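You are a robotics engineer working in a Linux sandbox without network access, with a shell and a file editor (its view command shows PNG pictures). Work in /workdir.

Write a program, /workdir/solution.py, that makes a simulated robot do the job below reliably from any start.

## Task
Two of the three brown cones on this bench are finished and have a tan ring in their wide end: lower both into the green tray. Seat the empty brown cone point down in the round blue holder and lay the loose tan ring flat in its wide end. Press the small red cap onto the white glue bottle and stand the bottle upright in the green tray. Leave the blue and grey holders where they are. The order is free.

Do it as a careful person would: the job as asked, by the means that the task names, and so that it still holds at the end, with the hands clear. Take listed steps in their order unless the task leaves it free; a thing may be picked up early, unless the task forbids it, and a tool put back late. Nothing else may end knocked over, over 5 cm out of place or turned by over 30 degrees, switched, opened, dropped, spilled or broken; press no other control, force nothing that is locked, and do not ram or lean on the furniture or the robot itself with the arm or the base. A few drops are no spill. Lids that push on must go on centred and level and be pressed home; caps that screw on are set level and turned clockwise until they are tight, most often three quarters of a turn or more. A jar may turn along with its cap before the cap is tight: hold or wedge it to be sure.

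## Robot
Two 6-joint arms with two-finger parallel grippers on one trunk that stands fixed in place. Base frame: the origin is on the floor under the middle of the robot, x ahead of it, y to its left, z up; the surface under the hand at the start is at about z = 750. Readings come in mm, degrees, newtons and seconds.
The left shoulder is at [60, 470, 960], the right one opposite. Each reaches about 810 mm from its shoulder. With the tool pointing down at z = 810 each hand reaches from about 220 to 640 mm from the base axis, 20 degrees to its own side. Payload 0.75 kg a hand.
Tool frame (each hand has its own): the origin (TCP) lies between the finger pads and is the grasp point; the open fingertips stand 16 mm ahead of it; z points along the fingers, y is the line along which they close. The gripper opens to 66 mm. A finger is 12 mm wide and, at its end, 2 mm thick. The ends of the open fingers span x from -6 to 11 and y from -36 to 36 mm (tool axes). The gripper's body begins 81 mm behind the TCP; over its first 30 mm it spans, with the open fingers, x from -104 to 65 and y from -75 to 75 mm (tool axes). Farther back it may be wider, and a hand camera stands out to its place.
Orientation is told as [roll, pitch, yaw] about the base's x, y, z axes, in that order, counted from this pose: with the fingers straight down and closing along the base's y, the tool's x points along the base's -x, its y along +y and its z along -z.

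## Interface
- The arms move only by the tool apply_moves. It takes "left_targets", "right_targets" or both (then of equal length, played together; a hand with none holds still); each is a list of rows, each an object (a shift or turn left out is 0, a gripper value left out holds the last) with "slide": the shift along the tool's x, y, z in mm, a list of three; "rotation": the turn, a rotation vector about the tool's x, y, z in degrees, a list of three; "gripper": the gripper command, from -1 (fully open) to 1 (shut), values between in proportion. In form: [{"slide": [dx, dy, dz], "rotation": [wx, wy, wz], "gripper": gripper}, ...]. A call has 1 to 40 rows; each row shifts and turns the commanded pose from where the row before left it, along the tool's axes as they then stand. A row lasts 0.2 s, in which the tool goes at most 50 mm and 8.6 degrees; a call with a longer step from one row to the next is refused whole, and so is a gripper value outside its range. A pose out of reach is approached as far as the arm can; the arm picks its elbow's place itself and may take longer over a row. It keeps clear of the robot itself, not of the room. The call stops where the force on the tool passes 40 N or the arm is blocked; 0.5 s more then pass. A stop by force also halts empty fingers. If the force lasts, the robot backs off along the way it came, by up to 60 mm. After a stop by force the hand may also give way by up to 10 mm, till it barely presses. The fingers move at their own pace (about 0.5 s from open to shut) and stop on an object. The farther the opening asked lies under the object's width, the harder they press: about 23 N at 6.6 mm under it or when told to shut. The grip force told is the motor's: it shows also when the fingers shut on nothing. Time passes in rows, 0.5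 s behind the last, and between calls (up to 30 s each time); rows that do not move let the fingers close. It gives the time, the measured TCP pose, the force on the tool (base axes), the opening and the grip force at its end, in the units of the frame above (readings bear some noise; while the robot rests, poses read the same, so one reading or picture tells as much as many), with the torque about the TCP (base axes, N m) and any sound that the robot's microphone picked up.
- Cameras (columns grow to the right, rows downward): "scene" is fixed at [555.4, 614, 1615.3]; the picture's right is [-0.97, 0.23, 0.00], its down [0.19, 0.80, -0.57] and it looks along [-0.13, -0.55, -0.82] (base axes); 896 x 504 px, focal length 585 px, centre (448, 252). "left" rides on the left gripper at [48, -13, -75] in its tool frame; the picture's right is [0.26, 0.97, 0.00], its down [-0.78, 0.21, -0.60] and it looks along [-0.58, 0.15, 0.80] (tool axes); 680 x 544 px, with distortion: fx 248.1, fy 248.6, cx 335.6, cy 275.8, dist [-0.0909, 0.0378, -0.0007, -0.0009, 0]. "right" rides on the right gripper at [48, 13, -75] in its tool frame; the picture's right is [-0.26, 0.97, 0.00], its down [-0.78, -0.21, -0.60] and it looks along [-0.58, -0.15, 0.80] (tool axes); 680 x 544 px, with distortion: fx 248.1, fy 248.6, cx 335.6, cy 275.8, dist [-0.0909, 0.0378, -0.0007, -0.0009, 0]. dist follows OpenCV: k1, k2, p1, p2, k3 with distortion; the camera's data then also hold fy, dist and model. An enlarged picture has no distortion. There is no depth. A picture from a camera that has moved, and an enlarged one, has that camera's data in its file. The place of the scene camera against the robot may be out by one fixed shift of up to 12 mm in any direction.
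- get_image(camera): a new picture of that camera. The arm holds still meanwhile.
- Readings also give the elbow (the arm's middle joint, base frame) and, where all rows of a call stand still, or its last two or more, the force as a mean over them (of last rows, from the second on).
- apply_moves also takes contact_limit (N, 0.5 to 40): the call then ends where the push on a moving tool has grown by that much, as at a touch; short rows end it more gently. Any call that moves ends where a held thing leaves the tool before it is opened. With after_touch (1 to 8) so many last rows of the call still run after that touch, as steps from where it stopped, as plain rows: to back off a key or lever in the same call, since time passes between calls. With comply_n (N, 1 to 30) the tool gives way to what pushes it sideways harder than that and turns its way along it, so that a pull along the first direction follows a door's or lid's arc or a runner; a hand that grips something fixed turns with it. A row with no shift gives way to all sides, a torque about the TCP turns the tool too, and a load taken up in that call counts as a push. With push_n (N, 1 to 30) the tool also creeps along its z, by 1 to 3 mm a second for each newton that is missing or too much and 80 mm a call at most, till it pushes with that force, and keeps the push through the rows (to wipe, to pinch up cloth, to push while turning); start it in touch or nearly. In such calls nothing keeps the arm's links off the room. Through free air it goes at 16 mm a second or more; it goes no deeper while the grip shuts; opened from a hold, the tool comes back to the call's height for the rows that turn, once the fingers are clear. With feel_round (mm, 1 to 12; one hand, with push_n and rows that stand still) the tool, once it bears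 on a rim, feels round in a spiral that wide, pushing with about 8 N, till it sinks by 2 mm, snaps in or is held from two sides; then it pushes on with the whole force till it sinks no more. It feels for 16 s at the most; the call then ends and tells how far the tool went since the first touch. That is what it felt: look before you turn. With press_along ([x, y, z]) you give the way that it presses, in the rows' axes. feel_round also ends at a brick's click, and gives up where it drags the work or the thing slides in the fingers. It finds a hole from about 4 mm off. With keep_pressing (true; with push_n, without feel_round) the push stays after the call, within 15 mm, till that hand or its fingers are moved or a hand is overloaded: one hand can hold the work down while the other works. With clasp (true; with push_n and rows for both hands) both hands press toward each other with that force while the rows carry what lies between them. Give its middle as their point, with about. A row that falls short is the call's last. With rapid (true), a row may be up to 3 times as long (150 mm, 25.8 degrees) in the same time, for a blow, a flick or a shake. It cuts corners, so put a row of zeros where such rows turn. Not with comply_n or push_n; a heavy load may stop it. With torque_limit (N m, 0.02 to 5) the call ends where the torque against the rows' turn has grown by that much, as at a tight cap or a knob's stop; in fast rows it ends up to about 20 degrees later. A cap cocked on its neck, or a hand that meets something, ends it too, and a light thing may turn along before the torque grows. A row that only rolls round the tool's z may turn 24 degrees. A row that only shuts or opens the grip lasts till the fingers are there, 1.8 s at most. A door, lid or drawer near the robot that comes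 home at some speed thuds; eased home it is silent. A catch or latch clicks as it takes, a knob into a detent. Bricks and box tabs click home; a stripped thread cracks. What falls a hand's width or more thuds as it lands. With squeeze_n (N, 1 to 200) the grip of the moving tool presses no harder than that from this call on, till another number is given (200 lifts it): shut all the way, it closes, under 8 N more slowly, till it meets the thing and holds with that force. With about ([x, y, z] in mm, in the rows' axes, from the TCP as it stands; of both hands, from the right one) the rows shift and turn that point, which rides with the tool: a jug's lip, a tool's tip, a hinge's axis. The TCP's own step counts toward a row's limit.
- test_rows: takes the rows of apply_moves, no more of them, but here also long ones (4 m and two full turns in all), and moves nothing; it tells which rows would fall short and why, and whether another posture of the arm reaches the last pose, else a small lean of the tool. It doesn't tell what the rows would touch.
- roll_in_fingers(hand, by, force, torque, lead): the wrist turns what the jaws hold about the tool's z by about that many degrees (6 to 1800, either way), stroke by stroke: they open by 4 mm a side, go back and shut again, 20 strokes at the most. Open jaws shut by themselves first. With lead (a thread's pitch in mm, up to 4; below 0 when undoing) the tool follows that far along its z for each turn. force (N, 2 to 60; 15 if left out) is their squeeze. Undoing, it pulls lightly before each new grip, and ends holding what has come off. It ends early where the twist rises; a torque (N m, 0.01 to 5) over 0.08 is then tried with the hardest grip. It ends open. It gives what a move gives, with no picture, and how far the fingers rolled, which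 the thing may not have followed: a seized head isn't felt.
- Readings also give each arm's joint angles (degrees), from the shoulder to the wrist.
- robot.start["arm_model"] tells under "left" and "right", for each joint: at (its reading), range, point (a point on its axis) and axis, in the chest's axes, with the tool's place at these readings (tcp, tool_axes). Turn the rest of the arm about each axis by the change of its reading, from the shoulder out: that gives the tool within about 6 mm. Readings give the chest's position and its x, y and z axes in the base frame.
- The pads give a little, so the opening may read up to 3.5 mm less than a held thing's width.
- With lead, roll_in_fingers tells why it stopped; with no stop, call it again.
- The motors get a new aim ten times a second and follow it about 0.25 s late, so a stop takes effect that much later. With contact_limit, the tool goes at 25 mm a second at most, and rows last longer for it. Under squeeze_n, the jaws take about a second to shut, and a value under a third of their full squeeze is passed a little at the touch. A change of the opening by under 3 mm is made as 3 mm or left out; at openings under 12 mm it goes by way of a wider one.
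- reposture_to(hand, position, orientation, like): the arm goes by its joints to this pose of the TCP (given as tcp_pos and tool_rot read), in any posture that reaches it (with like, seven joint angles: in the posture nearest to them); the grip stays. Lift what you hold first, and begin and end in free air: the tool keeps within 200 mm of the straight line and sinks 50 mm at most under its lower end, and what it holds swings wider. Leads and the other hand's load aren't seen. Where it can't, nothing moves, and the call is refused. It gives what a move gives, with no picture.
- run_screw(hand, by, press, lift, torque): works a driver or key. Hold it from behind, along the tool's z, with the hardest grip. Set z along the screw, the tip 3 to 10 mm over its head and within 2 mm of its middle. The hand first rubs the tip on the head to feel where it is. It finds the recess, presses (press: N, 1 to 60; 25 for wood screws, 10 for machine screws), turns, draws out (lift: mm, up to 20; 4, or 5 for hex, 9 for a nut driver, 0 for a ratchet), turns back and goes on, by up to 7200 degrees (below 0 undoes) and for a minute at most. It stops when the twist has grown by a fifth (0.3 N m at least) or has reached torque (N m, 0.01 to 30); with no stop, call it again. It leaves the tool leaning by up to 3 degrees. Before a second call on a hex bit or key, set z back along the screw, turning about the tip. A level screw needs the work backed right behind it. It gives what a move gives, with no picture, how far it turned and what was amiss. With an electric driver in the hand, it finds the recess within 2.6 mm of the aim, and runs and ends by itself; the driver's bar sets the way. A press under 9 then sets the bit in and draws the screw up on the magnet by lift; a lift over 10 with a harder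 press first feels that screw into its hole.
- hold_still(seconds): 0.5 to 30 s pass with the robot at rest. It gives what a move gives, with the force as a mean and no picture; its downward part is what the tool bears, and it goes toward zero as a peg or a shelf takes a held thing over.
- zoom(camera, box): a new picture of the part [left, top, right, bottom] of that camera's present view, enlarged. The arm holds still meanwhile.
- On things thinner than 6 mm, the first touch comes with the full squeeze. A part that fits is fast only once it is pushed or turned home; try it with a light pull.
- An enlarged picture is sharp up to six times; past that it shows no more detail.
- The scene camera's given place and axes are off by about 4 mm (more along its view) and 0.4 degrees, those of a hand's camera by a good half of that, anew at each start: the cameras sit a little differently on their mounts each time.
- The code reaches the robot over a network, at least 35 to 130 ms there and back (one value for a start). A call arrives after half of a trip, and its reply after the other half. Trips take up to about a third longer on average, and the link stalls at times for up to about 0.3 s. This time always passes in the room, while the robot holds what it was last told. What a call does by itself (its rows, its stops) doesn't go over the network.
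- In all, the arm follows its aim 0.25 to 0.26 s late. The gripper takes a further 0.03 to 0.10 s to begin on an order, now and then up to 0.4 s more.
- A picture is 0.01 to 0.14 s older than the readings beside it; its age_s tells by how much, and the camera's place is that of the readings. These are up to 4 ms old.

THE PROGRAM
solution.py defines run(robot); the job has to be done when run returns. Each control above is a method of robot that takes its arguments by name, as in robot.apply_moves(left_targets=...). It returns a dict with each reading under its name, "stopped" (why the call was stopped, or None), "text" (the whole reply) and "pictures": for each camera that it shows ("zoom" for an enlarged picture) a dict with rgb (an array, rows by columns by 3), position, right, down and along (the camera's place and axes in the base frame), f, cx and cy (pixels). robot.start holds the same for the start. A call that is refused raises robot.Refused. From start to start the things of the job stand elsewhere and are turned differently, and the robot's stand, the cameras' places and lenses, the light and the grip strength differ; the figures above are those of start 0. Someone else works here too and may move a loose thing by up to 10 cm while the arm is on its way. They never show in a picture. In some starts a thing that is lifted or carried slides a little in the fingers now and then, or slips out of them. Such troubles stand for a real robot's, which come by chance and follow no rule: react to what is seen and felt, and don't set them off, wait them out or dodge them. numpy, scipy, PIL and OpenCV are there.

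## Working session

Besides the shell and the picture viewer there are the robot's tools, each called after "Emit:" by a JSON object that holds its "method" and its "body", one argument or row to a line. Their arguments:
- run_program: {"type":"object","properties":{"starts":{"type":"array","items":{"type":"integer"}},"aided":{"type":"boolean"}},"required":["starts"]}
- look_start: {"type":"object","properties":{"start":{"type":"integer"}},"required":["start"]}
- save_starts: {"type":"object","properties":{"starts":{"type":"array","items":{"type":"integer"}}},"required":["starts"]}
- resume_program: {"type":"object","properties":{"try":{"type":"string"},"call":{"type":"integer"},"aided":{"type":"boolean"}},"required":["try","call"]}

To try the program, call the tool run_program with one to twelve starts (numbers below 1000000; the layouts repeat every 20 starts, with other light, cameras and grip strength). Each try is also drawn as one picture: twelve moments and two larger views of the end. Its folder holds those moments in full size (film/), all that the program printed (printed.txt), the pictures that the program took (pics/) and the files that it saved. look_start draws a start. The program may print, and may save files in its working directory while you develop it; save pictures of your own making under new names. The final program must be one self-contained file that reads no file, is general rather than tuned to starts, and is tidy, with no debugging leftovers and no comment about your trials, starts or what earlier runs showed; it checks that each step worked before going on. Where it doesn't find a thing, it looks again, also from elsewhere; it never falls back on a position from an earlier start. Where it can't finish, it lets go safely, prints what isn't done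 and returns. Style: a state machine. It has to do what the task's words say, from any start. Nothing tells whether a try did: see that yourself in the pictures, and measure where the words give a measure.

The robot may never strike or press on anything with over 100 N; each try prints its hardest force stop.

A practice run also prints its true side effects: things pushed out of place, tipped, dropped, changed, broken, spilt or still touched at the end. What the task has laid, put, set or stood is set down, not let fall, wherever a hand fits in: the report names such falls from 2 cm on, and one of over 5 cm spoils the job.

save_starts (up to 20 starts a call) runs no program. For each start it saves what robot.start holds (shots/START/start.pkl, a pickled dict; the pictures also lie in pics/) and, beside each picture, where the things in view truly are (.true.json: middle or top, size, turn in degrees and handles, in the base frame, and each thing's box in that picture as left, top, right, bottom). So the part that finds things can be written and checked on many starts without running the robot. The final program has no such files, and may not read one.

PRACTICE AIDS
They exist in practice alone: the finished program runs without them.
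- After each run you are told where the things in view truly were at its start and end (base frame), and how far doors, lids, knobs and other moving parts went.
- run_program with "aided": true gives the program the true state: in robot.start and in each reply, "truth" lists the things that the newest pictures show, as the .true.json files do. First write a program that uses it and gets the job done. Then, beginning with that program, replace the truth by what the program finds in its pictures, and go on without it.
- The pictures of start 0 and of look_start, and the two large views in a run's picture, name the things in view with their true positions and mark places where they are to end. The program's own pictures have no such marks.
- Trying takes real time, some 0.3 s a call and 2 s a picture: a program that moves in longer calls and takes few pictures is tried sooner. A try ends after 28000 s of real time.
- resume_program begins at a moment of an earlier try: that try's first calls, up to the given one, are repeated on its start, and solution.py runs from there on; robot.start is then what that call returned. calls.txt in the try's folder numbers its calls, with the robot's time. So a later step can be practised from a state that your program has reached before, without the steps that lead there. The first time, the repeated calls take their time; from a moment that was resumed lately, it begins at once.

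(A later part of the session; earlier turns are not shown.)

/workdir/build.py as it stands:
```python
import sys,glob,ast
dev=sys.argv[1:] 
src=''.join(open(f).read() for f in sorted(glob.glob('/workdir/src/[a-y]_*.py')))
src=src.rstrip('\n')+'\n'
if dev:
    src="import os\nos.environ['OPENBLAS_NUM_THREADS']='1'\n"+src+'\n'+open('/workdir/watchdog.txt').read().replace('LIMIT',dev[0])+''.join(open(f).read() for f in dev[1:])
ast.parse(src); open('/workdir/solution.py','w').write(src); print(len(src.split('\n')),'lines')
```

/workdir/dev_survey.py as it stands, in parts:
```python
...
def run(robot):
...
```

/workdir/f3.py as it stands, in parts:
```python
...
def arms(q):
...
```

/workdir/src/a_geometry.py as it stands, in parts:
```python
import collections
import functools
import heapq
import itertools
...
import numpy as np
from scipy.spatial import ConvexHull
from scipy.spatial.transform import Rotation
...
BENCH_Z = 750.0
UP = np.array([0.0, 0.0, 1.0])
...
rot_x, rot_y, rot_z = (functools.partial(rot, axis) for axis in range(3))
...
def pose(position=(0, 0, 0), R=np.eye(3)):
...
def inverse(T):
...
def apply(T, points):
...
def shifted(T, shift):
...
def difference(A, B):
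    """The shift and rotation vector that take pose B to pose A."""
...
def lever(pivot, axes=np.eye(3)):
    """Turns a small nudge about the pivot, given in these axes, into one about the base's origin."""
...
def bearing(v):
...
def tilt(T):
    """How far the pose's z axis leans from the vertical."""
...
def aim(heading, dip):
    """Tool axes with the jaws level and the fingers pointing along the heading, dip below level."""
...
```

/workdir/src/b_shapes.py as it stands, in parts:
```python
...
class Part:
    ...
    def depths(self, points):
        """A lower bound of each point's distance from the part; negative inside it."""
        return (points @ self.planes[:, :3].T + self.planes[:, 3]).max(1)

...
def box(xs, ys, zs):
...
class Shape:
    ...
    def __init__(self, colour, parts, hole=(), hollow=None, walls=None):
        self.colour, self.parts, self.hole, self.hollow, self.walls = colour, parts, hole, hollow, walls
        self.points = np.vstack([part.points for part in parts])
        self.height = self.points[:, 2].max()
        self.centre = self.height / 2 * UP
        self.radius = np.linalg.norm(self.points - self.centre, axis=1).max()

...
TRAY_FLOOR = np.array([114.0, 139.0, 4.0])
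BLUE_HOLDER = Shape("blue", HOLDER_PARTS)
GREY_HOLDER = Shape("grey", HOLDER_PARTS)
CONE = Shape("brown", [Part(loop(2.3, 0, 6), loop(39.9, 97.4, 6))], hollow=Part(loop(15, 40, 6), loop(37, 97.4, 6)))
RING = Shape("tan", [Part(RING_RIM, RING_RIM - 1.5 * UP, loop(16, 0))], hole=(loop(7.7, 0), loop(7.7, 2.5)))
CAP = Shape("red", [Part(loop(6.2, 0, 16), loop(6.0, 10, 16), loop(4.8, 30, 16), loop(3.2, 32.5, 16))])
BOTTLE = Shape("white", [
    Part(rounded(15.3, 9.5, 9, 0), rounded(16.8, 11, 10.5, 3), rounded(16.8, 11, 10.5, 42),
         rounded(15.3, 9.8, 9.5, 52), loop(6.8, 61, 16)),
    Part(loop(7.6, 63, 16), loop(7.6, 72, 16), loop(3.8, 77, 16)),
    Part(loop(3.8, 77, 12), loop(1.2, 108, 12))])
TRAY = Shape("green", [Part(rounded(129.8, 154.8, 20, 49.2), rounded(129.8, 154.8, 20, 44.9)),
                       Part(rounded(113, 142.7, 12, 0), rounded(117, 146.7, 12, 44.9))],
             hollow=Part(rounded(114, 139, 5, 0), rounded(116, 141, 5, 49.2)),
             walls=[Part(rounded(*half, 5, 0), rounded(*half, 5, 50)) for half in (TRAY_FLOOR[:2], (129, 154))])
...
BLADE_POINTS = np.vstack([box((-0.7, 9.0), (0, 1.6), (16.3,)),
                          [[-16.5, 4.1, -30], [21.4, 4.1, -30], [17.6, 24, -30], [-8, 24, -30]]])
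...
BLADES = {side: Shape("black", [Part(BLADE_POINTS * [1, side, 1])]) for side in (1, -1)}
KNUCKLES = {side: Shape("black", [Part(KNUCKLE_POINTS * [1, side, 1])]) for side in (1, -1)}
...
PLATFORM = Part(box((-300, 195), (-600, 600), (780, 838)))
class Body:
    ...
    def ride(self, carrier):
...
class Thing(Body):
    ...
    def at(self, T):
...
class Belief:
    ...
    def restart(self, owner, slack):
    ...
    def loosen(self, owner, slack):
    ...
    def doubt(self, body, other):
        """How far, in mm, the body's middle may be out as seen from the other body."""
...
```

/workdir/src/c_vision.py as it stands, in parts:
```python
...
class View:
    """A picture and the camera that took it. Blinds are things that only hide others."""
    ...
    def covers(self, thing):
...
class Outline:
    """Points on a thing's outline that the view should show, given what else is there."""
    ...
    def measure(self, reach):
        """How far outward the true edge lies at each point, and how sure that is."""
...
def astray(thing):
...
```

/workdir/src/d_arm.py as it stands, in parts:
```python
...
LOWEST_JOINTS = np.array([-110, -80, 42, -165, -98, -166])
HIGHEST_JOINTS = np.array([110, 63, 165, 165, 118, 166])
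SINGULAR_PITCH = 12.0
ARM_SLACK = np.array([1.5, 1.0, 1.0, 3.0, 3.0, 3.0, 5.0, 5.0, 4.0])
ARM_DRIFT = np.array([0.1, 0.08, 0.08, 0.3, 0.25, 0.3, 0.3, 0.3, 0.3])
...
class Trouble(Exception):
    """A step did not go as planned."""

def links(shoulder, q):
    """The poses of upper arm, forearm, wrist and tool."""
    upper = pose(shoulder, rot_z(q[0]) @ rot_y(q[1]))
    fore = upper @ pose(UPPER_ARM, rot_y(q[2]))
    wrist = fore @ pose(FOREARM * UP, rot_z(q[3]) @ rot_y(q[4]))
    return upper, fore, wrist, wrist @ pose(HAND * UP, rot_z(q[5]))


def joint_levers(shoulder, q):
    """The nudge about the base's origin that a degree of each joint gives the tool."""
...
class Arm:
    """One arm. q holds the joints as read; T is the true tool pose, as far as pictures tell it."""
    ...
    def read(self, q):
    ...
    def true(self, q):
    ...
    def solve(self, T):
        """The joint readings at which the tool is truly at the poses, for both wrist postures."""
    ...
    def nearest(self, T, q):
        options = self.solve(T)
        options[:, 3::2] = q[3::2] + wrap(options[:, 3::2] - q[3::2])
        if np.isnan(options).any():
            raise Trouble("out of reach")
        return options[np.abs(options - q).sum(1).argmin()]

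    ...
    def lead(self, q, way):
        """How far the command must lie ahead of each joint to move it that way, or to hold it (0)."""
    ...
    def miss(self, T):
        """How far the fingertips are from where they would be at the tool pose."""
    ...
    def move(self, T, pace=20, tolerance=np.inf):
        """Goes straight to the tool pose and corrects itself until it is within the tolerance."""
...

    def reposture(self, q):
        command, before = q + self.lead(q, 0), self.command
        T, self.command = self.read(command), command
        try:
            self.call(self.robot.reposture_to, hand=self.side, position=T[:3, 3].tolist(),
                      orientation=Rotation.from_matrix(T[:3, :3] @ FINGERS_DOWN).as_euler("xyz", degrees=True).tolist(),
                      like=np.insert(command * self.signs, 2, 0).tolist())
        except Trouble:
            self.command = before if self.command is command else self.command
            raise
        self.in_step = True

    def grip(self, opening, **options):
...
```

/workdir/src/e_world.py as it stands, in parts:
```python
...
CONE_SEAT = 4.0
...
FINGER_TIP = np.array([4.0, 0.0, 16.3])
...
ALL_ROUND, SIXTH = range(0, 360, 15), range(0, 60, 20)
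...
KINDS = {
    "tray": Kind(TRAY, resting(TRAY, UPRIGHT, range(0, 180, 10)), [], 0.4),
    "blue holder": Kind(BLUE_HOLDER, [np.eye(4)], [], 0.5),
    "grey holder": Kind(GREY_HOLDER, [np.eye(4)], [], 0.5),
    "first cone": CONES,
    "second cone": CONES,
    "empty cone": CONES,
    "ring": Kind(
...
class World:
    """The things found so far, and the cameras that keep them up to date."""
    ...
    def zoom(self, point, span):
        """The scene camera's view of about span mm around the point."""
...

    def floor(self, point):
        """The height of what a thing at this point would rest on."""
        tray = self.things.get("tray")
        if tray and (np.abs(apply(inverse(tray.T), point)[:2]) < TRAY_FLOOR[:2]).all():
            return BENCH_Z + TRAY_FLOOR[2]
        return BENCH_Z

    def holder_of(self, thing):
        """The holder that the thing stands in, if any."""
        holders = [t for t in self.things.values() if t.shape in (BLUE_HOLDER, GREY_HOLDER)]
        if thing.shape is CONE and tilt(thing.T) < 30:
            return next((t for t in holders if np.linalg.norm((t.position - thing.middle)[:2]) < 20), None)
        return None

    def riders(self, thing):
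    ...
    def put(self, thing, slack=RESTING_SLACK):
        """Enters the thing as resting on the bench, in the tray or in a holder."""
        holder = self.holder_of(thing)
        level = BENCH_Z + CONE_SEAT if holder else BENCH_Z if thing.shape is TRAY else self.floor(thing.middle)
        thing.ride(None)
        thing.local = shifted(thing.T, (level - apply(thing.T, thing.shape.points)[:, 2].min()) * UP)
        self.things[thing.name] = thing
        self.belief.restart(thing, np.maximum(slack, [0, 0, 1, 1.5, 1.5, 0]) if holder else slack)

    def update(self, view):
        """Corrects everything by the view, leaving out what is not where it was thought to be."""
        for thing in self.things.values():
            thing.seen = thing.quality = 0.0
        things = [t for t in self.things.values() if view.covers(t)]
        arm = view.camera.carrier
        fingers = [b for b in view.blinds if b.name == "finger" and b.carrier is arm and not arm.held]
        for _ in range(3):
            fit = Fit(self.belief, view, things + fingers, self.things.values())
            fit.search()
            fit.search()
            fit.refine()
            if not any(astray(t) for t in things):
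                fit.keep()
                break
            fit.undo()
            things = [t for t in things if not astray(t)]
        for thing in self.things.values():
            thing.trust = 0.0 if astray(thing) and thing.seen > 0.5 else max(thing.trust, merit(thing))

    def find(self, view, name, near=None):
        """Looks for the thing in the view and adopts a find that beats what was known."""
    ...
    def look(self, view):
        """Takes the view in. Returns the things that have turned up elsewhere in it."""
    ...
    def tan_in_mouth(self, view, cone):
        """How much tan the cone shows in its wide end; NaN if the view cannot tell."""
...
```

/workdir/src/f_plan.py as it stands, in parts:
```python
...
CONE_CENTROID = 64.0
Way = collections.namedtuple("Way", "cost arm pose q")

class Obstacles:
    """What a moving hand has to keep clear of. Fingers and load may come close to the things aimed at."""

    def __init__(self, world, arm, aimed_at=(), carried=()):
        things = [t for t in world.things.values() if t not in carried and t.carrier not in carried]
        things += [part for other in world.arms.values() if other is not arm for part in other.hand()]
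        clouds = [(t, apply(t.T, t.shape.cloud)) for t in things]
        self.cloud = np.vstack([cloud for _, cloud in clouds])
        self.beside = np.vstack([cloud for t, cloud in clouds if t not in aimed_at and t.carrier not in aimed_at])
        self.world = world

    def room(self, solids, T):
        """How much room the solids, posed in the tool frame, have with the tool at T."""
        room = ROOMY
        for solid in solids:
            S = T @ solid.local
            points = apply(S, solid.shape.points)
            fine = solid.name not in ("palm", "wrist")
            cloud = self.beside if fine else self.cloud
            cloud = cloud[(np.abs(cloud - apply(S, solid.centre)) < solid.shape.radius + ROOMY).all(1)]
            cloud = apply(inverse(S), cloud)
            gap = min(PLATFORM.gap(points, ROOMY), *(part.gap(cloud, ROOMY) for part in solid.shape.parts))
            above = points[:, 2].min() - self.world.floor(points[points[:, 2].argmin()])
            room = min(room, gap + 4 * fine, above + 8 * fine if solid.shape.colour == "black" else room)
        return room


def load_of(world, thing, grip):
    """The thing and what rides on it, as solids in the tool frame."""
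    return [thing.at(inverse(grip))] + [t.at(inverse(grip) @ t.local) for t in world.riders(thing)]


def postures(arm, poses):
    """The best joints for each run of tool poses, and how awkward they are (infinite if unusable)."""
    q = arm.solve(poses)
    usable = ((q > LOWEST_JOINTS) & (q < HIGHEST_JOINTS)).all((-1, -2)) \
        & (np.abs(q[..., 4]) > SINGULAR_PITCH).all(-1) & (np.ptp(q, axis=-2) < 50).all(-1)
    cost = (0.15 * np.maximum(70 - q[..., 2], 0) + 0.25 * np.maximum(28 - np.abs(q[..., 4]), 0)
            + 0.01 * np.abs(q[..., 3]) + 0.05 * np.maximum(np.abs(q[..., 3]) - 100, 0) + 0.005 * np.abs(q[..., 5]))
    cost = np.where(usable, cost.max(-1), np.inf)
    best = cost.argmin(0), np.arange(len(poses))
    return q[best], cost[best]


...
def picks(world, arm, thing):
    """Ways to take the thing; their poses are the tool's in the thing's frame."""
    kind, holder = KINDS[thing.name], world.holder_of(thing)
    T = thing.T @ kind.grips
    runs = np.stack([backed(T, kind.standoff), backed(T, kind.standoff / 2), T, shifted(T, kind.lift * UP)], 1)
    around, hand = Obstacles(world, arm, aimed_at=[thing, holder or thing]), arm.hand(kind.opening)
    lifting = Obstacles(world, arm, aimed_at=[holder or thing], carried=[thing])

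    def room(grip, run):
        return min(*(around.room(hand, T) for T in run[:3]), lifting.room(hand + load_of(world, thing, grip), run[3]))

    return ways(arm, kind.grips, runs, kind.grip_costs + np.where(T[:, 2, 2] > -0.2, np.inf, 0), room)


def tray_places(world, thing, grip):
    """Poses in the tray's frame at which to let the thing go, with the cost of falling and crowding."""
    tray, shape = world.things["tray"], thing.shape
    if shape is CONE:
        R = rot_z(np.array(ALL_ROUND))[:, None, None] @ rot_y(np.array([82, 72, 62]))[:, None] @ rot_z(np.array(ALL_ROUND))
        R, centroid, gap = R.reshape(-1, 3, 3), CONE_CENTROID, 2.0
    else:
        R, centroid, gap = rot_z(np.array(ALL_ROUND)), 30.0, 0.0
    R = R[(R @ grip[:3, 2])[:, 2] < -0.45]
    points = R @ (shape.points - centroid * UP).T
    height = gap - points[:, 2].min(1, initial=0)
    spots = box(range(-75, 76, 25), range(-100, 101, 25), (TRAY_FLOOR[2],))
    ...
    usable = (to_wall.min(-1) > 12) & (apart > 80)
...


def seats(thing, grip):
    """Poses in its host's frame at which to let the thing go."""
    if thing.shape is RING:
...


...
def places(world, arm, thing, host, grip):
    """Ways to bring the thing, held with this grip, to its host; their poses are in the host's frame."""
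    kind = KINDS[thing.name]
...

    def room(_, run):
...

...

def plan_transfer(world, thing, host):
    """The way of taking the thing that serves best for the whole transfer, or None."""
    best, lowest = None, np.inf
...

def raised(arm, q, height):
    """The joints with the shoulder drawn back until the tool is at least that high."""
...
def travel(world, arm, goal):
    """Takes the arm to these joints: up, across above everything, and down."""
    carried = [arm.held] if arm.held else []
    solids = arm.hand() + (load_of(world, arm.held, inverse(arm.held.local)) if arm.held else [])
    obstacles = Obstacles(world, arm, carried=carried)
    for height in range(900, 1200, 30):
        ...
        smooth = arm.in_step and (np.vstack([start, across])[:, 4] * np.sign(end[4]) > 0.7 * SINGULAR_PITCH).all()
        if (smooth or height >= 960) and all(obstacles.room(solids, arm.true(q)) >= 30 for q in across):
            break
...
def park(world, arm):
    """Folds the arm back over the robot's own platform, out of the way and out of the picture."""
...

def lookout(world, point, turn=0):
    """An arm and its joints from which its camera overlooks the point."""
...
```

```bash
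cd /workdir; cat > /tmp/new_plan.py <<'E'
# ---------------------------------------------------------------- planning

ROOMY = 30.0
CAP_SEAT = 77.0
CONE_CENTROID = 66.0
Way = collections.namedtuple("Way", "cost arm pose q")


class Obstacles:
    """What a moving hand has to keep clear of. Fingers and load may come close to the things aimed at."""

    def __init__(self, world, arm, aimed_at=(), carried=None):
        things = [t for t in world.things.values() if carried is None or carried not in (t, t.carrier)]
        things += [part for other in world.arms.values() if other is not arm for part in other.hand()]
        clouds = [(t, apply(t.T, t.shape.cloud)) for t in things]
        self.all = cKDTree(np.vstack([cloud for _, cloud in clouds]))
        self.beside = cKDTree(np.vstack([c for t, c in clouds if t not in aimed_at and t.carrier not in aimed_at]))

    def room(self, solids, T, exact=True):
        """The room that the solids, posed in the tool frame, have at T. Inexact: of their corners only."""
        room = np.full(T.shape[:-2], ROOMY)
        for solid in solids:
            S = T @ solid.local
            points = solid.shape.corners @ np.swapaxes(S[..., :3, :3], -1, -2) + S[..., None, :3, 3]
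            bulky = solid.name in ("palm", "wrist")
            tree = self.all if bulky else self.beside
            if exact:
                near = tree.data[tree.query_ball_point(apply(S, solid.centre), solid.shape.radius + ROOMY)]
                gap = min(part.gap(apply(inverse(S), near), ROOMY) for part in solid.shape.parts)
            else:
                gap = tree.query(points, distance_upper_bound=ROOMY)[0].min(-1)
            room = np.minimum(room, np.minimum(gap, PLATFORM.depths(points).min(-1)) + (0 if bulky else 4))
            if solid.shape.colour == "black":
                room = np.minimum(room, points[..., 2].min(-1) - BENCH_Z + (0 if bulky else 6))
        return room


def load_of(world, thing, grip):
    """The thing and what rides on it, as solids in the tool frame."""
    return [thing.at(inverse(grip))] + [t.at(inverse(grip) @ t.local) for t in world.riders(thing)]


def postures(arm, runs):
    """The best joints for each run of tool poses, and how awkward they are (infinite if unusable)."""
    q = arm.solve(runs)
    usable = ((q > LOWEST_JOINTS) & (q < HIGHEST_JOINTS)).all((-1, -2)) \
        & (np.abs(q[..., 4]) > SINGULAR_PITCH).all(-1) & (np.ptp(q, axis=-2) < 50).all(-1)
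    cost = (0.15 * np.maximum(70 - q[..., 2], 0) + 0.25 * np.maximum(28 - np.abs(q[..., 4]), 0)
            + 0.01 * np.abs(q[..., 3]) + 0.05 * np.maximum(np.abs(q[..., 3]) - 100, 0) + 0.005 * np.abs(q[..., 5]))
    cost = np.where(usable, cost.max(-1), np.inf)
    best = cost.argmin(0), np.arange(len(runs))
    return q[best], cost[best]


def backed(T, distance):
    return shifted(T, -distance * T[..., :3, 2])


def cramp(room):
    return np.where(room < 6, np.inf, 0.2 * np.maximum(25 - room, 0) + 0.6 * np.maximum(12 - room, 0))


def ways(arm, poses, runs, costs, bound, room):
    """The poses whose runs the arm can make, cheapest first. The exact room is only reckoned when needed."""
    q, awkward = postures(arm, runs)
    costs = costs + awkward
    usable = np.flatnonzero(costs < np.inf)
    queue = sorted((cost, False, k) for cost, k in zip(costs[usable] + cramp(bound(runs[usable])), usable))[:150]
    while queue and queue[0][0] < np.inf:
        cost, checked, k = heapq.heappop(queue)
        if checked:
            yield Way(cost, arm, poses[k], q[k, 0])
        else:
            heapq.heappush(queue, (costs[k] + cramp(room(poses[k], runs[k])), True, k))


def picks(world, arm, thing):
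    """Ways to take the thing; their poses are the tool's in the thing's frame."""
    kind, holder = KINDS[thing.name], world.holder_of(thing) or thing
    T = thing.T @ kind.grips
    runs = np.stack([backed(T, kind.standoff), backed(T, kind.standoff / 2), T, shifted(T, kind.lift * UP)], 1)
    around, lifting = Obstacles(world, arm, [thing, holder]), Obstacles(world, arm, [holder], thing)
    hand = arm.hand(kind.opening)

    def room(grip, run):
        return min(*(around.room(hand, T) for T in run[:3]), lifting.room(hand + load_of(world, thing, grip), run[3]))

    costs = kind.grip_costs + np.where(T[:, 2, 2] > -0.2, np.inf, 0)
    return ways(arm, kind.grips, runs, costs, lambda runs: around.room(hand, runs[:, 2], False), room)


def tray_places(world, thing, grip):
    """Poses in the tray's frame at which to let the thing go, with the cost of falling and crowding."""
    tray, turns = world.things["tray"], rot_z(np.array(ALL_ROUND))
    if thing.shape is CONE:
        R = (turns[:, None, None] @ rot_y(np.array([80, 71, 62]))[:, None] @ turns).reshape(-1, 3, 3)
        centroid, gap = CONE_CENTROID, 2.0
    else:
        R, centroid, gap = turns, 30.0, 0.0
    R = R[(R @ grip[:3, 2])[:, 2] < -0.45]
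    points = R @ (thing.shape.points - centroid * UP).T
    low, high = points.min(2), points.max(2)
    spots = box(range(-80, 81, 20), range(-100, 101, 20), (TRAY_FLOOR[2],))[:, None]
    to_wall = (TRAY_FLOOR - np.maximum(spots + high, -spots - low))[..., :2].min(-1)
    on_bench = apply(tray.T, spots)
    taken = [t.middle for t in world.things.values() if t is not thing and t.shape in (CONE, BOTTLE)]
    for cone in (world.things.get(name) for name in ("first cone", "second cone")):
        if cone and cone is not thing and thing.shape is CONE and not world.in_tray(cone):
            shoulder = min((arm.shoulder for arm in world.arms.values()), key=lambda s: np.linalg.norm(s - cone.middle))
            taken.append(0.25 * tray.position + 0.75 * on_bench[np.linalg.norm(on_bench - shoulder, axis=-1).argmin(), 0])
    apart = np.linalg.norm((on_bench - taken)[..., :2], axis=-1).min(1, keepdims=True)
    costs = (0.4 * (low[:, 2].max(initial=-np.inf) - low[:, 2]) + 0.1 * np.maximum(25 - to_wall, 0)
             + 0.12 * np.maximum(110 - apart, 0) + 2 * (1 + (R @ grip[:3, 2])[:, 2]))
    usable = (to_wall > 8) & (apart > 50)
    return pose(spots + (gap - low[:, 2:]) * UP - centroid * R[:, :, 2], R)[usable], costs[usable]


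def seats(thing, grip):
    """Poses in its host's frame at which to let the thing go."""
    if thing.shape is RING:
        tips = apply(grip, BLADE_POINTS)[:, 2].min()
        return pose((CONE.height + 3 - tips) * UP, rot_z(np.arange(0, 360, 60)))
    return pose((CONE_SEAT + 1 if thing.shape is CONE else CAP_SEAT) * UP, rot_z(np.arange(0, 360, 10)))


def hover_height(thing, host):
    return 65.0 if host.shape in (TRAY, BLUE_HOLDER) else 35.0 if thing.shape is RING else 55.0


def places(world, arm, thing, host, grip):
    """Ways to bring the thing, held with this grip, to its host; their poses are in the host's frame."""
    kind = KINDS[thing.name]
    poses, costs = tray_places(world, thing, grip) if host.shape is TRAY else (seats(thing, grip), 0.0)
    T = host.T @ poses @ grip
    runs = np.stack([shifted(T, hover_height(thing, host) * UP), T, backed(T, kind.standoff)], 1)
    around = Obstacles(world, arm, [] if host.shape is TRAY else [host], thing)
    hand = arm.hand(kind.opening)
    loaded = hand + load_of(world, thing, grip)

    def room(_, run):
        return min(around.room(loaded, run[0]), around.room(loaded, run[1]), around.room(hand, run[2]))

    return ways(arm, poses, runs, costs, lambda runs: around.room(loaded, runs[:, 1], False), room)


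def plan_transfer(world, thing, host):
    """The way of taking the thing that serves best for the whole transfer, or None."""
    best, lowest, feasible = None, np.inf, 0
    options = heapq.merge(*(picks(world, arm, thing) for arm in world.arms.values()), key=lambda way: way.cost)
    for pick in itertools.islice(options, 80):
        if pick.cost >= lowest or feasible >= (8 if host.shape is TRAY else 40):
            break
        place = next(places(world, pick.arm, thing, host, pick.pose), None)
        feasible += place is not None
        if place and pick.cost + place.cost < lowest:
            best, lowest = pick, pick.cost + place.cost
    return best and best._replace(cost=lowest)


E
python - <<'E'
p='src/f_plan.py'; s=open(p).read()
s=open('/tmp/new_plan.py').read()+s[s.index('def raised('):]
s=s.replace('''    carried = [arm.held] if arm.held else []
''','').replace("Obstacles(world, arm, carried=carried)","Obstacles(world, arm, carried=arm.held)").replace("arm.true(q)) >= 30","arm.true(q)) >= ROOMY")
open(p,'w').write(s)
p='src/a_geometry.py'; s=open(p).read()
s=s.replace("import ConvexHull","import ConvexHull, cKDTree")
open(p,'w').write(s)
p='src/b_shapes.py'; s=open(p).read()
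s=s.replace("return (points @ self.planes[:, :3].T + self.planes[:, 3]).max(1)","return (points @ self.planes[:, :3].T + self.planes[:, 3]).max(-1)")
s=s.replace('''        self.height = self.points[:, 2].max()
        self.centre = self.height / 2 * UP
''','''        self.corners = self.points[::1 + len(self.points) // 30]
        self.height = self.points[:, 2].max()
        self.centre = (self.points.max(0) + self.points.min(0)) / 2
''')
open(p,'w').write(s)
p='src/e_world.py'; s=open(p).read()
a=s.index('    def floor(self'); b=s.index('    def holder_of')
s=s[:a]+'''    def in_tray(self, thing):
        tray = self.things.get("tray", thing)
        return tray is not thing and (np.abs(apply(inverse(tray.T), thing.middle)[:2]) < TRAY_FLOOR[:2]).all()

'''+s[b:]
s=s.replace("level = BENCH_Z + CONE_SEAT if holder else BENCH_Z if thing.shape is TRAY else self.floor(thing.middle)","level = BENCH_Z + (CONE_SEAT if holder else TRAY_FLOOR[2] * self.in_tray(thing))")
open(p,'w').write(s)
E
timeout 550 python p1.py
```

```text
 0 | fir l  2.1  3.8 d28>61 -70 -115 | sec NONE                  | cap r  2.3  0.0 d70>70  23  -2 | bot l  0.2  1.2 d60>60 -11   2 | emp l  1.3  0.3 d28>28  53  -9 | rin l  1.9  0.0 d90>90   0   6 4.5s
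 1 | fir l  1.6  5.5 d28>61  92 -129 | sec r  1.8  8.6 d28>67 -102 -126 | cap l  2.4  0.4 d70>70  23   2 | bot l  0.2  3.0 d60>60   3   0 | emp l  0.2  1.2 d20>20 -14 -36 | rin l  1.9  0.0 d90>90   0  -7 4.2s
 2 | fir r  6.6  4.7 d35>59  90 112 | sec r  0.8  4.3 d28>73 -10 -143 | cap r  1.2  0.0 d79>79  -6  -4 | bot r  2.1  0.9 d60>60 -28   2 | emp l  3.2  1.4 d20>20   4  -8 | rin l  3.3  0.1 d79>79  -6   7 6.7s
 3 | fir r  4.5  4.8 d28>61  66 -126 | sec r  0.3  6.1 d20>61 -25 121 | cap r  1.0  0.0 d79>79   0   0 | bot r  0.9  3.9 d60>60 -19  35 | emp l  2.2  0.9 d28>28 -71 -39 | rin l  4.2  0.9 d70>70  -3 -156 6.4s
 4 | fir r  4.4  4.0 d35>69 -52 -125 | sec r  0.6  3.6 d20>61 -61 107 | cap r  1.0  0.0 d79>79   1   0 | bot r  0.9  3.9 d60>60 -12 -47 | emp l  1.5  0.9 d20>20  89 -46 | rin l  7.3  1.4 d50>50  41  42 7.3s
 5 | fir r  4.5  6.8 d28>48  66  54 | sec r  0.8  7.0 d28>73 -26 113 | cap r  2.5  0.1 d70>70  23  -5 | bot r  0.8  2.8 d60>60  33  -7 | emp l  1.2  0.2 d20>20  37 -11 | rin l  5.0  0.1 d70>70 -22   9 4.7s
 6 | fir r  4.8  7.9 d28>48  79 -69 | sec r  0.5  7.4 d28>67  -4 -141 | cap r  1.9  0.0 d79>79   5   1 | bot r  0.8  3.2 d60>60 -35  -3 | emp l  0.8  0.3 d20>20  57 -14 | rin l  2.0  1.4 d90>90   0  11 4.7s
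 7 | fir r  4.6  4.9 d35>59  83 -116 | sec r  0.2  6.1 d20>61 -23 121 | cap r  1.5  0.0 d79>79 -10  -1 | bot r  0.9  3.9 d60>60 -29 -54 | emp l  1.3  0.3 d20>20 -29 -11 | rin l  3.2  1.5 d79>79   3   8 5.7s
 8 | fir r  4.6  7.5 d35>59 -82 -131 | sec r  0.0  7.2 d20>61  -2 125 | cap r  4.7  0.0 d79>79  -2  -2 | bot r  0.7  3.9 d60>60  33  12 | emp l  0.7  0.3 d20>20  47 -14 | rin l  1.9  1.2 d90>90   0  11 5.2s
 9 | fir r 17.2  8.3 d40>65 -54 -126 | sec r  0.1  5.7 d20>61 -11 101 | cap r  0.9  0.3 d79>79   0  -5 | bot r  0.6  1.4 d60>60 -27  85 | emp l  1.7  0.3 d20>20  80 -13 | rin l  3.0  0.1 d79>79   0  11 4.9s
10 | fir l  1.6  4.7 d28>61  95 -128 | sec r  1.7  9.4 d28>67 -100 125 | cap r  3.0  0.0 d70>70   0  -4 | bot l  0.1  3.3 d60>60   5  29 | emp l  0.4  0.8 d20>20 -25 -25 | rin l  2.0  0.1 d90>90   0 -25 3.9s
11 | fir l  1.6  5.5 d28>61  92 -129 | sec r  1.8  8.5 d28>67 -102 -126 | cap r  3.0  0.1 d70>70   0   5 | bot l  0.1  2.7 d60>60   7  51 | emp l  1.2  0.7 d28>28  52 -28 | rin l  1.9  0.1 d90>90   0  22 3.9s
12 | fir l  2.6  4.5 d28>61  95 -128 | sec r  1.7  9.5 d28>67 -100 -125 | cap l  1.3  0.7 d79>79  -1   3 | bot l  0.5  2.8 d60>60  24  84 | emp l  0.2  3.4 d20>20   9 -18 | rin l  4.9  0.1 d79>79 -12  21 4.3s
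13 | fir r  1.9  7.1 d28>48 -86 -56 | sec r  0.9  7.0 d28>67 -36 -157 | cap r  1.0  0.0 d79>79   0   0 | bot r  0.9  1.3 d60>60 -21   4 | emp l  0.2  0.2 d20>20   9 -10 | rin l  4.9  0.8 d70>70  27   7 5.4s
14 | fir l  2.6  4.5 d28>61  95 -128 | sec r  1.7  9.4 d28>67 -100 -125 | cap l  3.0  0.0 d70>70 -14   4 | bot l  0.7  2.4 d60>60  31  33 | emp l  1.5  1.3 d28>28  77 -18 | rin l  3.1  0.1 d90>90   0  14 3.4s
15 | fir r  4.6  6.0 d28>48  72  32 | sec r  0.1  6.0 d20>61 -14 121 | cap r  2.2  0.0 d70>70  19  -2 | bot r  0.6  1.6 d60>60  29 -49 | emp l  2.5  0.8 d28>28 -77 -37 | rin l  3.2  0.5 d79>79  -4  21 5.3s
16 | fir r  2.5  6.0 d28>48 -85  32 | sec r  0.1  5.9 d20>61 -14 120 | cap r  1.9  0.0 d79>79 -11   1 | bot r  0.9  1.6 d60>60  38 -49 | emp l  0.8  0.3 d20>20  52 -13 | rin l  3.3  0.4 d79>79   7  10 6.5s
17 | fir l  1.6  4.6 d28>61  95 -128 | sec r  1.7  9.5 d28>67 -100 125 | cap r  3.0  0.0 d70>70   0   0 | bot l  0.3  2.9 d60>60 -16  32 | emp l  3.1  0.7 d28>28  61 -28 | rin l  1.9  0.1 d90>90   0  23 4.1s
18 | fir r  6.6  4.3 d35>59  90 -111 | sec r  1.0  4.7 d28>73 -10  81 | cap r  6.4  0.0 d70>70   4   2 | bot r  0.9  1.3 d60>60 -35   2 | emp l  0.8  0.5 d20>20 -57 -20 | rin l  3.1  0.1 d79>79   2  19 7.3s
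19 | fir r  4.7  6.6 d28>48  75  36 | sec r  0.1  6.6 d20>61  -9 121 | cap r  1.3  0.0 d79>79   3  -2 | bot r  0.7  1.5 d60>60 -33 -46 | emp l  3.9  0.7 d28>28 -84 -22 | rin l  3.2  0.1 d79>79  -5  11 5.4s
```

```bash
cd /workdir; cat > src/g_job.py <<'E'


# ---------------------------------------------------------------- the job

STEPS = {"first cone": "tray", "second cone": "tray", "cap": "bottle", "bottle": "tray",
         "empty cone": "blue holder", "ring": "empty cone"}
UNDONE = {"first cone": "a finished cone is not in the tray", "second cone": "a finished cone is not in the tray",
          "cap": "the cap is not pressed onto the bottle", "bottle": "the bottle does not stand in the tray",
          "empty cone": "the empty cone is not seated in the blue holder", "ring": "the ring does not lie flat in its cone"}
MOST_ATTEMPTS = 7
MOST_TRANSITIONS = 400
COMFORTABLE = 16.0
GRIP_SLACK = np.array([1.5, 0.6, 1.5, 2.0, 3.0, 2.0])
SLIP_SLACK = np.array([2.0, 0.2, 2.0, 0.7, 3.0, 0.7])
RING_SEAT = 78.0


class Job:
    """The state machine. Each state is a method that returns the next one."""

    def __init__(self, robot):
        self.world = World(robot)
        self.things = self.world.things
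        self.attempts = collections.Counter()
        self.arm = self.thing = self.host = self.way = self.way_out = None
        self.calibrated = False

    def run(self):
        state = self.survey
        for _ in range(MOST_TRANSITIONS):
            try:
                state = state()
            except Trouble as trouble:
                print(f"{state.__name__}: {trouble}")
                state = self.recover
            if state is None:
                break
        undone = [UNDONE[name] for name in STEPS if not self.done(name)]
        print("Not done: " + "; ".join(undone) if undone else "The job is done.")

    # -------- what is known

    def known(self, name):
        return name in self.things and self.things[name].trust > 0

    def done(self, name):
        if not (self.known(name) and STEPS[name] in self.things):
            return False
        thing, host = self.things[name], self.things[STEPS[name]]
        if name == "ring":
            return thing.carrier is host and tilt(thing.local) < 8
        if name == "cap":
            return thing.carrier is host
        if name == "empty cone":
            return thing.carrier is None and self.world.holder_of(thing) is host
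        return thing.carrier is None and self.world.in_tray(thing) and (thing.shape is CONE or tilt(thing.T) < 10)

    def ready(self, name):
        """Whether the step can be begun as things stand."""
        if self.done(name) or not (self.known(name) and self.known(STEPS[name])):
            return False
        host = self.things[STEPS[name]]
        if name == "empty cone":
            return all(self.world.holder_of(t) is not host for t in self.things.values())
        if name == "ring":
            return self.done("empty cone")
        return name != "cap" or tilt(host.T) < 10

    def doubtful(self):
        return [name for name, kind in KINDS.items() if name not in self.things or self.things[name].trust < kind.sure + 0.08]

    def sort_cones(self, view):
        """Swaps the names of two cones if the empty one shows a ring and another shows none."""
        cones = [t for t in self.things.values() if t.shape is CONE and t.seen > 0.3 and not astray(t)]
        tan = {t: self.world.tan_in_mouth(view, t) for t in cones}
        filled = next((t for t in cones if t.name == "empty cone" and tan[t] > 0.3 and not self.world.riders(t)), None)
        empty = next((t for t in cones if t.name != "empty cone" and tan[t] < 0.12), None)
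        if filled and empty:
            filled.name, empty.name = empty.name, filled.name
            self.things.update({filled.name: filled, empty.name: empty})
        first, second = (self.things.get(name) for name in ("first cone", "second cone"))
        if first and second and self.world.holder_of(second) is self.things.get("blue holder", second):
            first.name, second.name = second.name, first.name
            self.things.update({first.name: first, second.name: second})

    def overlook(self, point, arms):
        arm, q = lookout(point, arms)
        go(self.world, arm, q)
        return self.world.view(arm.side)

    def views(self):
        """Views of the bench, for as long as something is missing: ever closer and from elsewhere."""
        world = self.world
        yield world.view("scene")
        if not self.calibrated:
            for arm in world.arms.values():
                points = [t.position for t in self.things.values() if t.shape is CONE] or [np.r_[450, 0, BENCH_Z]]
                with contextlib.suppress(OutOfReach):
                    yield self.overlook(min(points, key=lambda p: np.linalg.norm(p - arm.shoulder)), [arm])
            self.calibrated = True
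        lost = [self.things[name].middle for name in self.doubtful() if name in self.things]
        focus = lost[0] if lost else np.r_[420, 0, BENCH_Z]
        points = sorted(box((420, 640), (-400, -200, 0, 200, 400), (BENCH_Z,)), key=lambda p: np.linalg.norm(p - focus))
        for point in [focus * [1, 1, 0] + BENCH_Z * UP] + points:
            if not self.doubtful():
                return
            yield world.zoom(point, 330)
            if self.doubtful():
                with contextlib.suppress(OutOfReach):
                    yield self.overlook(point, world.arms.values())

    def sight(self, *wanted):
        """Looks through the working hand's camera and makes sure that nothing has moved."""
        world, arm = self.world, self.arm
        if arm.held:
            world.belief.loosen(arm.held, SLIP_SLACK)
        moved = world.look(world.view(arm.side))
        if moved:
            raise Trouble(f"the {moved[0].name} has moved")
        for thing in wanted:
            if not thing.trust:
                raise Trouble(f"the {thing.name} is gone")

    def holding(self):
        narrowest, widest = KINDS[self.thing.name].widths
        return narrowest < self.arm.opening < widest

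    def check_hold(self):
        if not self.holding():
            raise Trouble(f"the fingers do not hold the {self.thing.name}")

    # -------- states

    def survey(self):
        for arm in self.world.arms.values():
            park(self.world, arm)
        for view in self.views():
            self.world.look(view)
            for name in self.doubtful():
                self.world.find(view, name)
            self.sort_cones(view)
        return self.choose

    def choose(self):
        """Takes the first step that can be done in comfort, else the least awkward one."""
        options = []
        for name, host in STEPS.items():
            if self.ready(name) and self.attempts[name] < MOST_ATTEMPTS:
                way = plan_transfer(self.world, self.things[name], self.things[host])
                if way:
                    cost = way.cost + (100 if name == "bottle" and not self.done("cap") else 0)
                    options.append((cost, name, way))
                    if cost < COMFORTABLE:
                        break
        if not options:
            return self.finish
        _, name, self.way = min(options)
        self.arm, self.thing, self.host = self.way.arm, self.things[name], self.things[STEPS[name]]
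        self.attempts[name] += 1
        return self.approach

    def approach(self):
        arm, thing, grip, kind = self.arm, self.thing, self.way.pose, KINDS[self.thing.name]
        arm.grip(kind.opening)
        go(self.world, arm, self.way.q)
        self.sight(thing)
        self.way_out = backed(thing.T @ grip, kind.standoff)
        if arm.miss(self.way_out) > 4:
            arm.move(self.way_out)
        arm.move(backed(thing.T @ grip, 0.45 * kind.standoff), 12, 2.0)
        self.sight(thing)
        arm.move(thing.T @ grip, 10, 1.5)
        self.sight(thing)
        if arm.miss(thing.T @ grip) > 2:
            arm.move(thing.T @ grip, 10, 1.5)
        return self.grip

    def grip(self):
        arm, thing = self.arm, self.thing
        arm.grip(0)
        self.check_hold()
        thing.ride(arm)
        arm.held, self.way_out = thing, None
        across = apply(thing.local, apply(inverse(thing.local), FINGER_TIP)[2] * UP)[1]
        thing.local = shifted(thing.local, [0, -across, 0])
        self.world.belief.restart(thing, GRIP_SLACK)
        arm.move(shifted(arm.T, KINDS[thing.name].lift * UP), 12)
        return self.carry

    def carry(self):
        self.check_hold()
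        self.sight(self.host)
        self.way = next(places(self.world, self.arm, self.thing, self.host, inverse(self.thing.local)), None)
        if self.way is None:
            raise Trouble("no way to its place")
        travel(self.world, self.arm, self.way.q)
        return self.lower

    def over_place(self, height):
        """The tool pose that holds the thing this high over its place."""
        return shifted(self.host.T @ self.way.pose, height * UP) @ inverse(self.thing.local)

    def lower(self):
        arm, hover = self.arm, hover_height(self.thing, self.host)
        self.check_hold()
        self.sight(self.host)
        self.way_out = self.over_place(hover)
        arm.move(self.way_out, 12, 3.0)
        if self.host.shape is TRAY:
            arm.move(self.over_place(15), 12)
            self.sight(self.host)
            arm.move(self.over_place(0), 8, 2.0)
            return self.release
        for _ in range(3):
            arm.move(self.over_place(hover - 17), 8, 1.0)
            self.sight(self.host)
            if arm.miss(self.over_place(hover - 17)) < 1.5:
                break
        if self.thing.shape is CAP:
            return self.press
        arm.move(self.over_place(0), 8, 1.0)
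        return self.release

    def press(self):
        arm = self.arm
        arm.move(self.over_place(4), 6)
        self.sight()
        arm.press(self.over_place(0), 24)
        self.sight()
        return self.release

    def release(self):
        arm, thing, host, kind = self.arm, self.thing, self.host, KINDS[self.thing.name]
        self.check_hold()
        arm.grip(kind.opening)
        arm.held, thing.trust = None, 0.0
        if thing.shape is CAP:
            self.world.mount(thing, host, self.way.pose, [0.5, 0.5, 4, 1, 1, 1])
        elif thing.shape is RING:
            self.world.mount(thing, host, pose(RING_SEAT * UP, self.way.pose[:3, :3]), [2, 2, 4, 6, 6, 8])
        else:
            self.world.settle(thing)
        self.way_out = backed(arm.T, kind.standoff)
        arm.move(self.way_out, 10)
        self.way_out = None
        return self.check

    def check(self):
        world = self.world
        world.look(world.view(self.arm.side))
        world.look(world.view("scene"))
        return self.choose if all(self.known(name) for name in self.things) else self.survey

    def recover(self):
        arm, way_out, self.way_out = self.arm, self.way_out, None
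        if arm is None:
            return self.survey
        if arm.held and not self.holding():
            self.world.settle(arm.held)
            arm.held.trust, arm.held = 0.0, None
        if not arm.held:
            arm.grip(KINDS[self.thing.name].opening)
        if way_out is not None:
            arm.move(way_out, 12)
        if arm.held:
            self.attempts[self.thing.name] += 1
            return self.carry if self.attempts[self.thing.name] < MOST_ATTEMPTS else None
        return self.survey

    def finish(self):
        for arm in self.world.arms.values():
            park(self.world, arm)
        return None


def run(robot):
    Job(robot).run()
E
python - <<'E'
p='src/a_geometry.py'; s=open(p).read()
s=s.replace('import functools\n','import contextlib\nimport functools\n')
open(p,'w').write(s)
p='src/d_arm.py'; s=open(p).read()
s=s.replace('''def links(''','''class OutOfReach(Trouble):
    """The arm has no usable posture for a pose."""


def links(''',1).replace('raise Trouble("out of reach")','raise OutOfReach("out of reach")')
s=s.replace('''ARM_SLACK =''','''STIFFNESS = np.array([2.0, 2.35, 2.6, 0.9, 0.6, 0.3])  # N m for each degree by which a joint trails
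ARM_SLACK =''',1)
s=s.replace('''    def reposture(self, q):''','''    def press(self, T, force):
        """Presses straight down with about this force, and eases off again.

        The soft joints would make the tool skid sideways, so each joint is given its own share of
        the load, and what the tool still strays from the vertical through T is corrected.
        """
        correction = np.zeros(6)
        for load in np.r_[np.linspace(0, force, 9)[1:], force, np.linspace(force, 0, 4)[1:]]:
            q = self.nearest(shifted(T, (self.T[2, 3] - T[2, 3]) * UP), self.q)
            correction += 0.6 * (q - self.q)
            J = np.linalg.solve(lever(T[:3, 3]), joint_levers(self.shoulder, q))
            torques = -load * np.degrees(J[2]) / 1000
            self.send([q + self.lead(q, 0) + torques / STIFFNESS + correction] * 2, 10)

    def reposture(self, q):''')
open(p,'w').write(s)
p='src/e_world.py'; s=open(p).read()
s=s.replace('''    def update(self, view):''','''    def settle(self, thing):
        """Enters a thing that was let go as having come to rest in the nearest way."""
        T, middle = thing.T, thing.middle
        if tilt(T) < 30:
            rest = pose(R=rot_z(bearing(T[:3, 0])))
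        else:
            rest = max(KINDS[thing.name].fallen, key=lambda rest: rest[:3, 2] @ T[:3, 2])
        thing.carrier, thing.local = None, shifted(rest, middle - apply(rest, thing.centre))
        self.put(thing)

    def mount(self, thing, host, local, slack):
        thing.carrier, thing.local = host, local
        self.belief.restart(thing, slack)

    def update(self, view):''')
open(p,'w').write(s)
p='src/f_plan.py'; s=open(p).read()
a=s.index('def lookout')
s=s[:a]+'''def go(world, arm, goal):
    """Takes the arm to these joints once the other one is out of the way."""
    for other in world.arms.values():
        if other is not arm:
            park(world, other)
    travel(world, arm, goal)


def lookout(point, arms):
    """An arm and its joints from which its camera overlooks the point."""
    options = []
    for arm in arms:
        axes = [aim(bearing(point - arm.shoulder), dip) for dip in (68, 60, 75, 50)]
        q, cost = postures(arm, np.array([[backed(pose(point + 40 * UP, R), 190 / -R[2, 2])] for R in axes]))
        cost = cost + np.arange(len(axes)) + np.linalg.norm(point - arm.shoulder) / 100
        options.append((cost.min(), arm, q[cost.argmin(), 0]))
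    cost, arm, q = min(options, key=lambda option: option[0])
    if np.isinf(cost):
        raise OutOfReach("no view of that place")
    return arm, q
'''
open(p,'w').write(s)
E
cat > dev_log.py <<'E'


import pickle,time,io
np.set_printoptions(precision=1,suppress=True,linewidth=200)
_LOG=open('log.txt','w'); _N=[0]; _T0=time.time(); _LAST={}
def L(*a): print(*a,file=_LOG,flush=True)
_SHAPES={k:v for k,v in list(globals().items()) if isinstance(v,Shape)}
for _s in (1,-1): _SHAPES['BLADES%d'%_s]=BLADES[_s]; _SHAPES['KNUCKLES%d'%_s]=KNUCKLES[_s]
def _plain(w,view):
    def ref(b): return None if b is None else ('arm',b.side) if isinstance(b,Arm) else ('thing',b.name)
    def own(o):
        if o is w.scene: return ('scene',)
        for h,a in w.arms.items():
            if o is a.camera: return ('camera',h)
        return ref(o)
    return dict(cov=w.belief.covariance.astype(np.float64),spans=[(own(o),s.start,s.stop) for o,s in w.belief.spans.items()],scene=w.scene.local,
        arms={h:dict(q=a.q,errors=a.errors,opening=a.opening,held=a.held and a.held.name,camera=a.camera.local) for h,a in w.arms.items()},
        things={n:dict(local=t.local,carrier=ref(t.carrier),trust=t.trust) for n,t in w.things.items()},
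        cam=view.camera.carrier.side if view.camera.carrier else 'scene',meta=view.meta,truth=_LAST.get('truth'))
_vinit=View.__init__
def _vi(self,picture,*a,**k): _vinit(self,picture,*a,**k); self.meta={k:v for k,v in picture.items() if k!='rgb'}
View.__init__=_vi
_TN={CONE:('finished cone','brown cone'),RING:('tan ring',),CAP:('glue bottle cap',),BOTTLE:('glue bottle',),TRAY:('green packing tray',),BLUE_HOLDER:('cone holder',),GREY_HOLDER:('cone holder',)}
def _err(t):
    c=[x for x in _LAST.get('truth') or [] if x['name'] in _TN[t.shape] and 'centre' in x]
    if not c: return ''
    x=min(c,key=lambda x:np.linalg.norm(t.middle-x['centre'])); return ' e%s t%d/%d'%(np.round(t.middle-x['centre']).astype(int),tilt(t.T),x['tilt'])
_look=World.look
def _lk(w,view):
    _N[0]+=1; st=_plain(w,view); pickle.dump(st,open('s%03d.pkl'%_N[0],'wb')); cv2.imwrite('s%03d.png'%_N[0],view.rgb[...,::-1])
    t0=time.time(); r=_look(w,view); job=_LAST['job']
    L(' look %d %s %.1fs'%(_N[0],st['cam'],time.time()-t0),' | '.join('%s %.1f %.2f%s'%(n[:4],t.seen,t.quality,_err(t) if t in (job.thing,job.host) else '') for n,t in w.things.items() if t.seen>0.1 or t in (job.thing,job.host)),'MOVED' if r else '',[t.name for t in r] or '')
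    a=view.camera.carrier
    if a and job.thing: L('     errors',a.errors,'in tool',apply(inverse(a.T),job.thing.middle),'axis',(a.T[:3,:3].T@job.thing.T[:3,2]*100).round(),'doubt %.1f'%w.belief.doubt(job.thing,job.host if a.held else a))
    im=(255*(view.rgb/255.)**0.7).astype(np.uint8); al=list(w.things.values())+view.blinds
    for t in list(w.things.values())+[b for b in view.blinds if b.name=='finger' and b.carrier is a]:
        if not view.covers(t): continue
        o=Outline(view,t,al)
        if o.count<1: continue
        off,ww=o.measure(4)
        for uv,d,k in zip(o.uv,off,ww):
            x,y=np.round(uv).astype(int); im[max(y,0):y+2,max(x,0):x+2]=(0,255,0) if k>0.4 and abs(d)<1.5 else (255,0,255)
    cv2.imwrite('a%03d.jpg'%_N[0],im[...,::-1])
    return r
World.look=_lk
_find=World.find
def _fd(w,view,name,near=None):
    t0=time.time(); r=_find(w,view,name,near); t=w.things.get(name)
    L('  find',name,r,'%.1fs'%(time.time()-t0),*(('%.2f'%t.trust,t.middle,_err(t)) if r else ())); return r
World.find=_fd
class _Rob:
    def __init__(s,r): s._r=r; s.start=r.start; s.Refused=r.Refused; s.n=0
    def __getattr__(s,k):
        f=getattr(s._r,k)
        def g(**a):
            r=f(**a); s.n+=1
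            if 'truth' in r and r.get('pictures'): _LAST['truth']=r['truth']
            if 't' in r: _LAST['t']=r['t']
            if k in('apply_moves','reposture_to'):
                tx=r['text']
                odd=[l for l in tx.split('\n') if not l.startswith(('t:','left_','right_','chest'))]
                if r['stopped'] or odd: L('   !!',s.n,k,r['stopped'],' / '.join(odd)[:300])
            return r
        return g
_move=Arm.move
def _mv(a,T,pace=20,tolerance=np.inf):
    n=a.robot.n; r=_move(a,T,pace,tolerance); L('   move %s calls %d..%d miss %.1f'%(T[:3,3],n+1,a.robot.n,r),difference(a.T,T),'F',np.array(a.reply[a.side+'_force'])); return r
Arm.move=_mv
_grip=Arm.grip
def _gp(a,o,**k): _grip(a,o,**k); L('   grip',o,'->',a.opening,a.reply[a.side+'_gripper_force'])
Arm.grip=_gp
_press=Arm.press
def _pr(a,T,*x,**k):
    send=a.send
    def sd(*y,**z): send(*y,**z); L('    press',a.robot.n,difference(a.T,T),'cmd',a.command-a.q,'F',np.array(a.reply[a.side+'_force']),a.opening)
    a.send=sd
    try: return _press(a,T,*x,**k)
    finally: del a.send
Arm.press=_pr
def _wrap(name):
    f=getattr(Job,name)
    def g(self):
        L('==',name,self.thing and self.thing.name,'call',self.world.robot.n,'t',_LAST.get('t'),'real %d'%(time.time()-_T0))
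        try: r=f(self)
        except Trouble as e: L('TROUBLE',e); raise
        if name in('choose','carry') and self.way: L('   way',self.thing.name,self.arm.side,'%.1f'%self.way.cost,self.way.q.round())
        return r
    g.__name__=name; setattr(Job,name,g)
for _n in 'survey choose approach grip carry lower press release check recover finish put_back nudge'.split():
    if hasattr(Job,_n): _wrap(_n)
def run(robot):
    job=Job(_Rob(robot)); _LAST['job']=job; job.run()
E
python build.py 1500 dev_log.py
```

```text
1728 lines
```

Emit:
{"method": "run_program", "body": {
  "starts": [10],
  "aided": true
}}

```text
start 10: the program ran to its end; ended at 42 s after 33 calls; force stops 0; side effects: finished cone is still touched; picture: runs/008_start10/film.png
truly, at the start (base frame, mm): finished cone middle [355.0, 164.0, 804.0], turned -90.0 degrees; green packing tray middle [570.0, 14.0, 775.0], turned -90.0 degrees; finished cone middle [400.0, -176.0, 804.0], turned -90.0 degrees; brown cone middle [598.0, 223.0, 799.0], turned 106.0 degrees; blue cone holder top [355.0, 164.0, 755.0], turned -90.0 degrees; tan ring middle [425.0, 358.0, 758.0], turned 122.0 degrees; glue bottle middle [346.0, -66.0, 804.0], turned -72.0 degrees; green packing tray top [570.0, 14.0, 754.0], turned -90.0 degrees; cone holder middle [400.0, -176.0, 776.0], turned -90.0 degrees; glue bottle cap middle [350.0, 70.0, 767.0], turned -90.0 degrees; cone holder middle [355.0, 164.0, 776.0], turned -90.0 degrees; marker pen middle [650.0, -236.0, 759.0], turned -90.0 degrees
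truly, at the end (base frame, mm): finished cone middle [365.0, 160.0, 946.0], turned -91.0 degrees; green packing tray middle [570.0, 14.0, 775.0], turned -90.0 degrees; finished cone middle [400.0, -176.0, 804.0], turned -90.0 degrees; brown cone middle [598.0, 223.0, 799.0], turned 106.0 degrees; blue cone holder top [356.0, 164.0, 755.0], turned -90.0 degrees; tan ring middle [425.0, 358.0, 758.0], turned 122.0 degrees; glue bottle middle [346.0, -66.0, 804.0], turned -72.0 degrees; green packing tray top [570.0, 14.0, 754.0], turned -90.0 degrees; cone holder middle [356.0, 164.0, 776.0], turned -90.0 degrees; glue bottle cap middle [350.0, 70.0, 767.0], turned -90.0 degrees; cone holder middle [400.0, -176.0, 776.0], turned -90.0 degrees
carry: refused: it found no way there; nothing moved
carry: refused: it found no way there; nothing moved
carry: refused: it found no way there; nothing moved
carry: refused: it found no way there; nothing moved
carry: refused: it found no way there; nothing moved
carry: refused: it found no way there; nothing moved
Not done: a finished cone is not in the tray; a finished cone is not in the tray; the cap is not pressed onto the bottle; the bottle does not stand in the tray; the empty cone is not seated in the blue holder; the ring does not lie flat in its cone
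```

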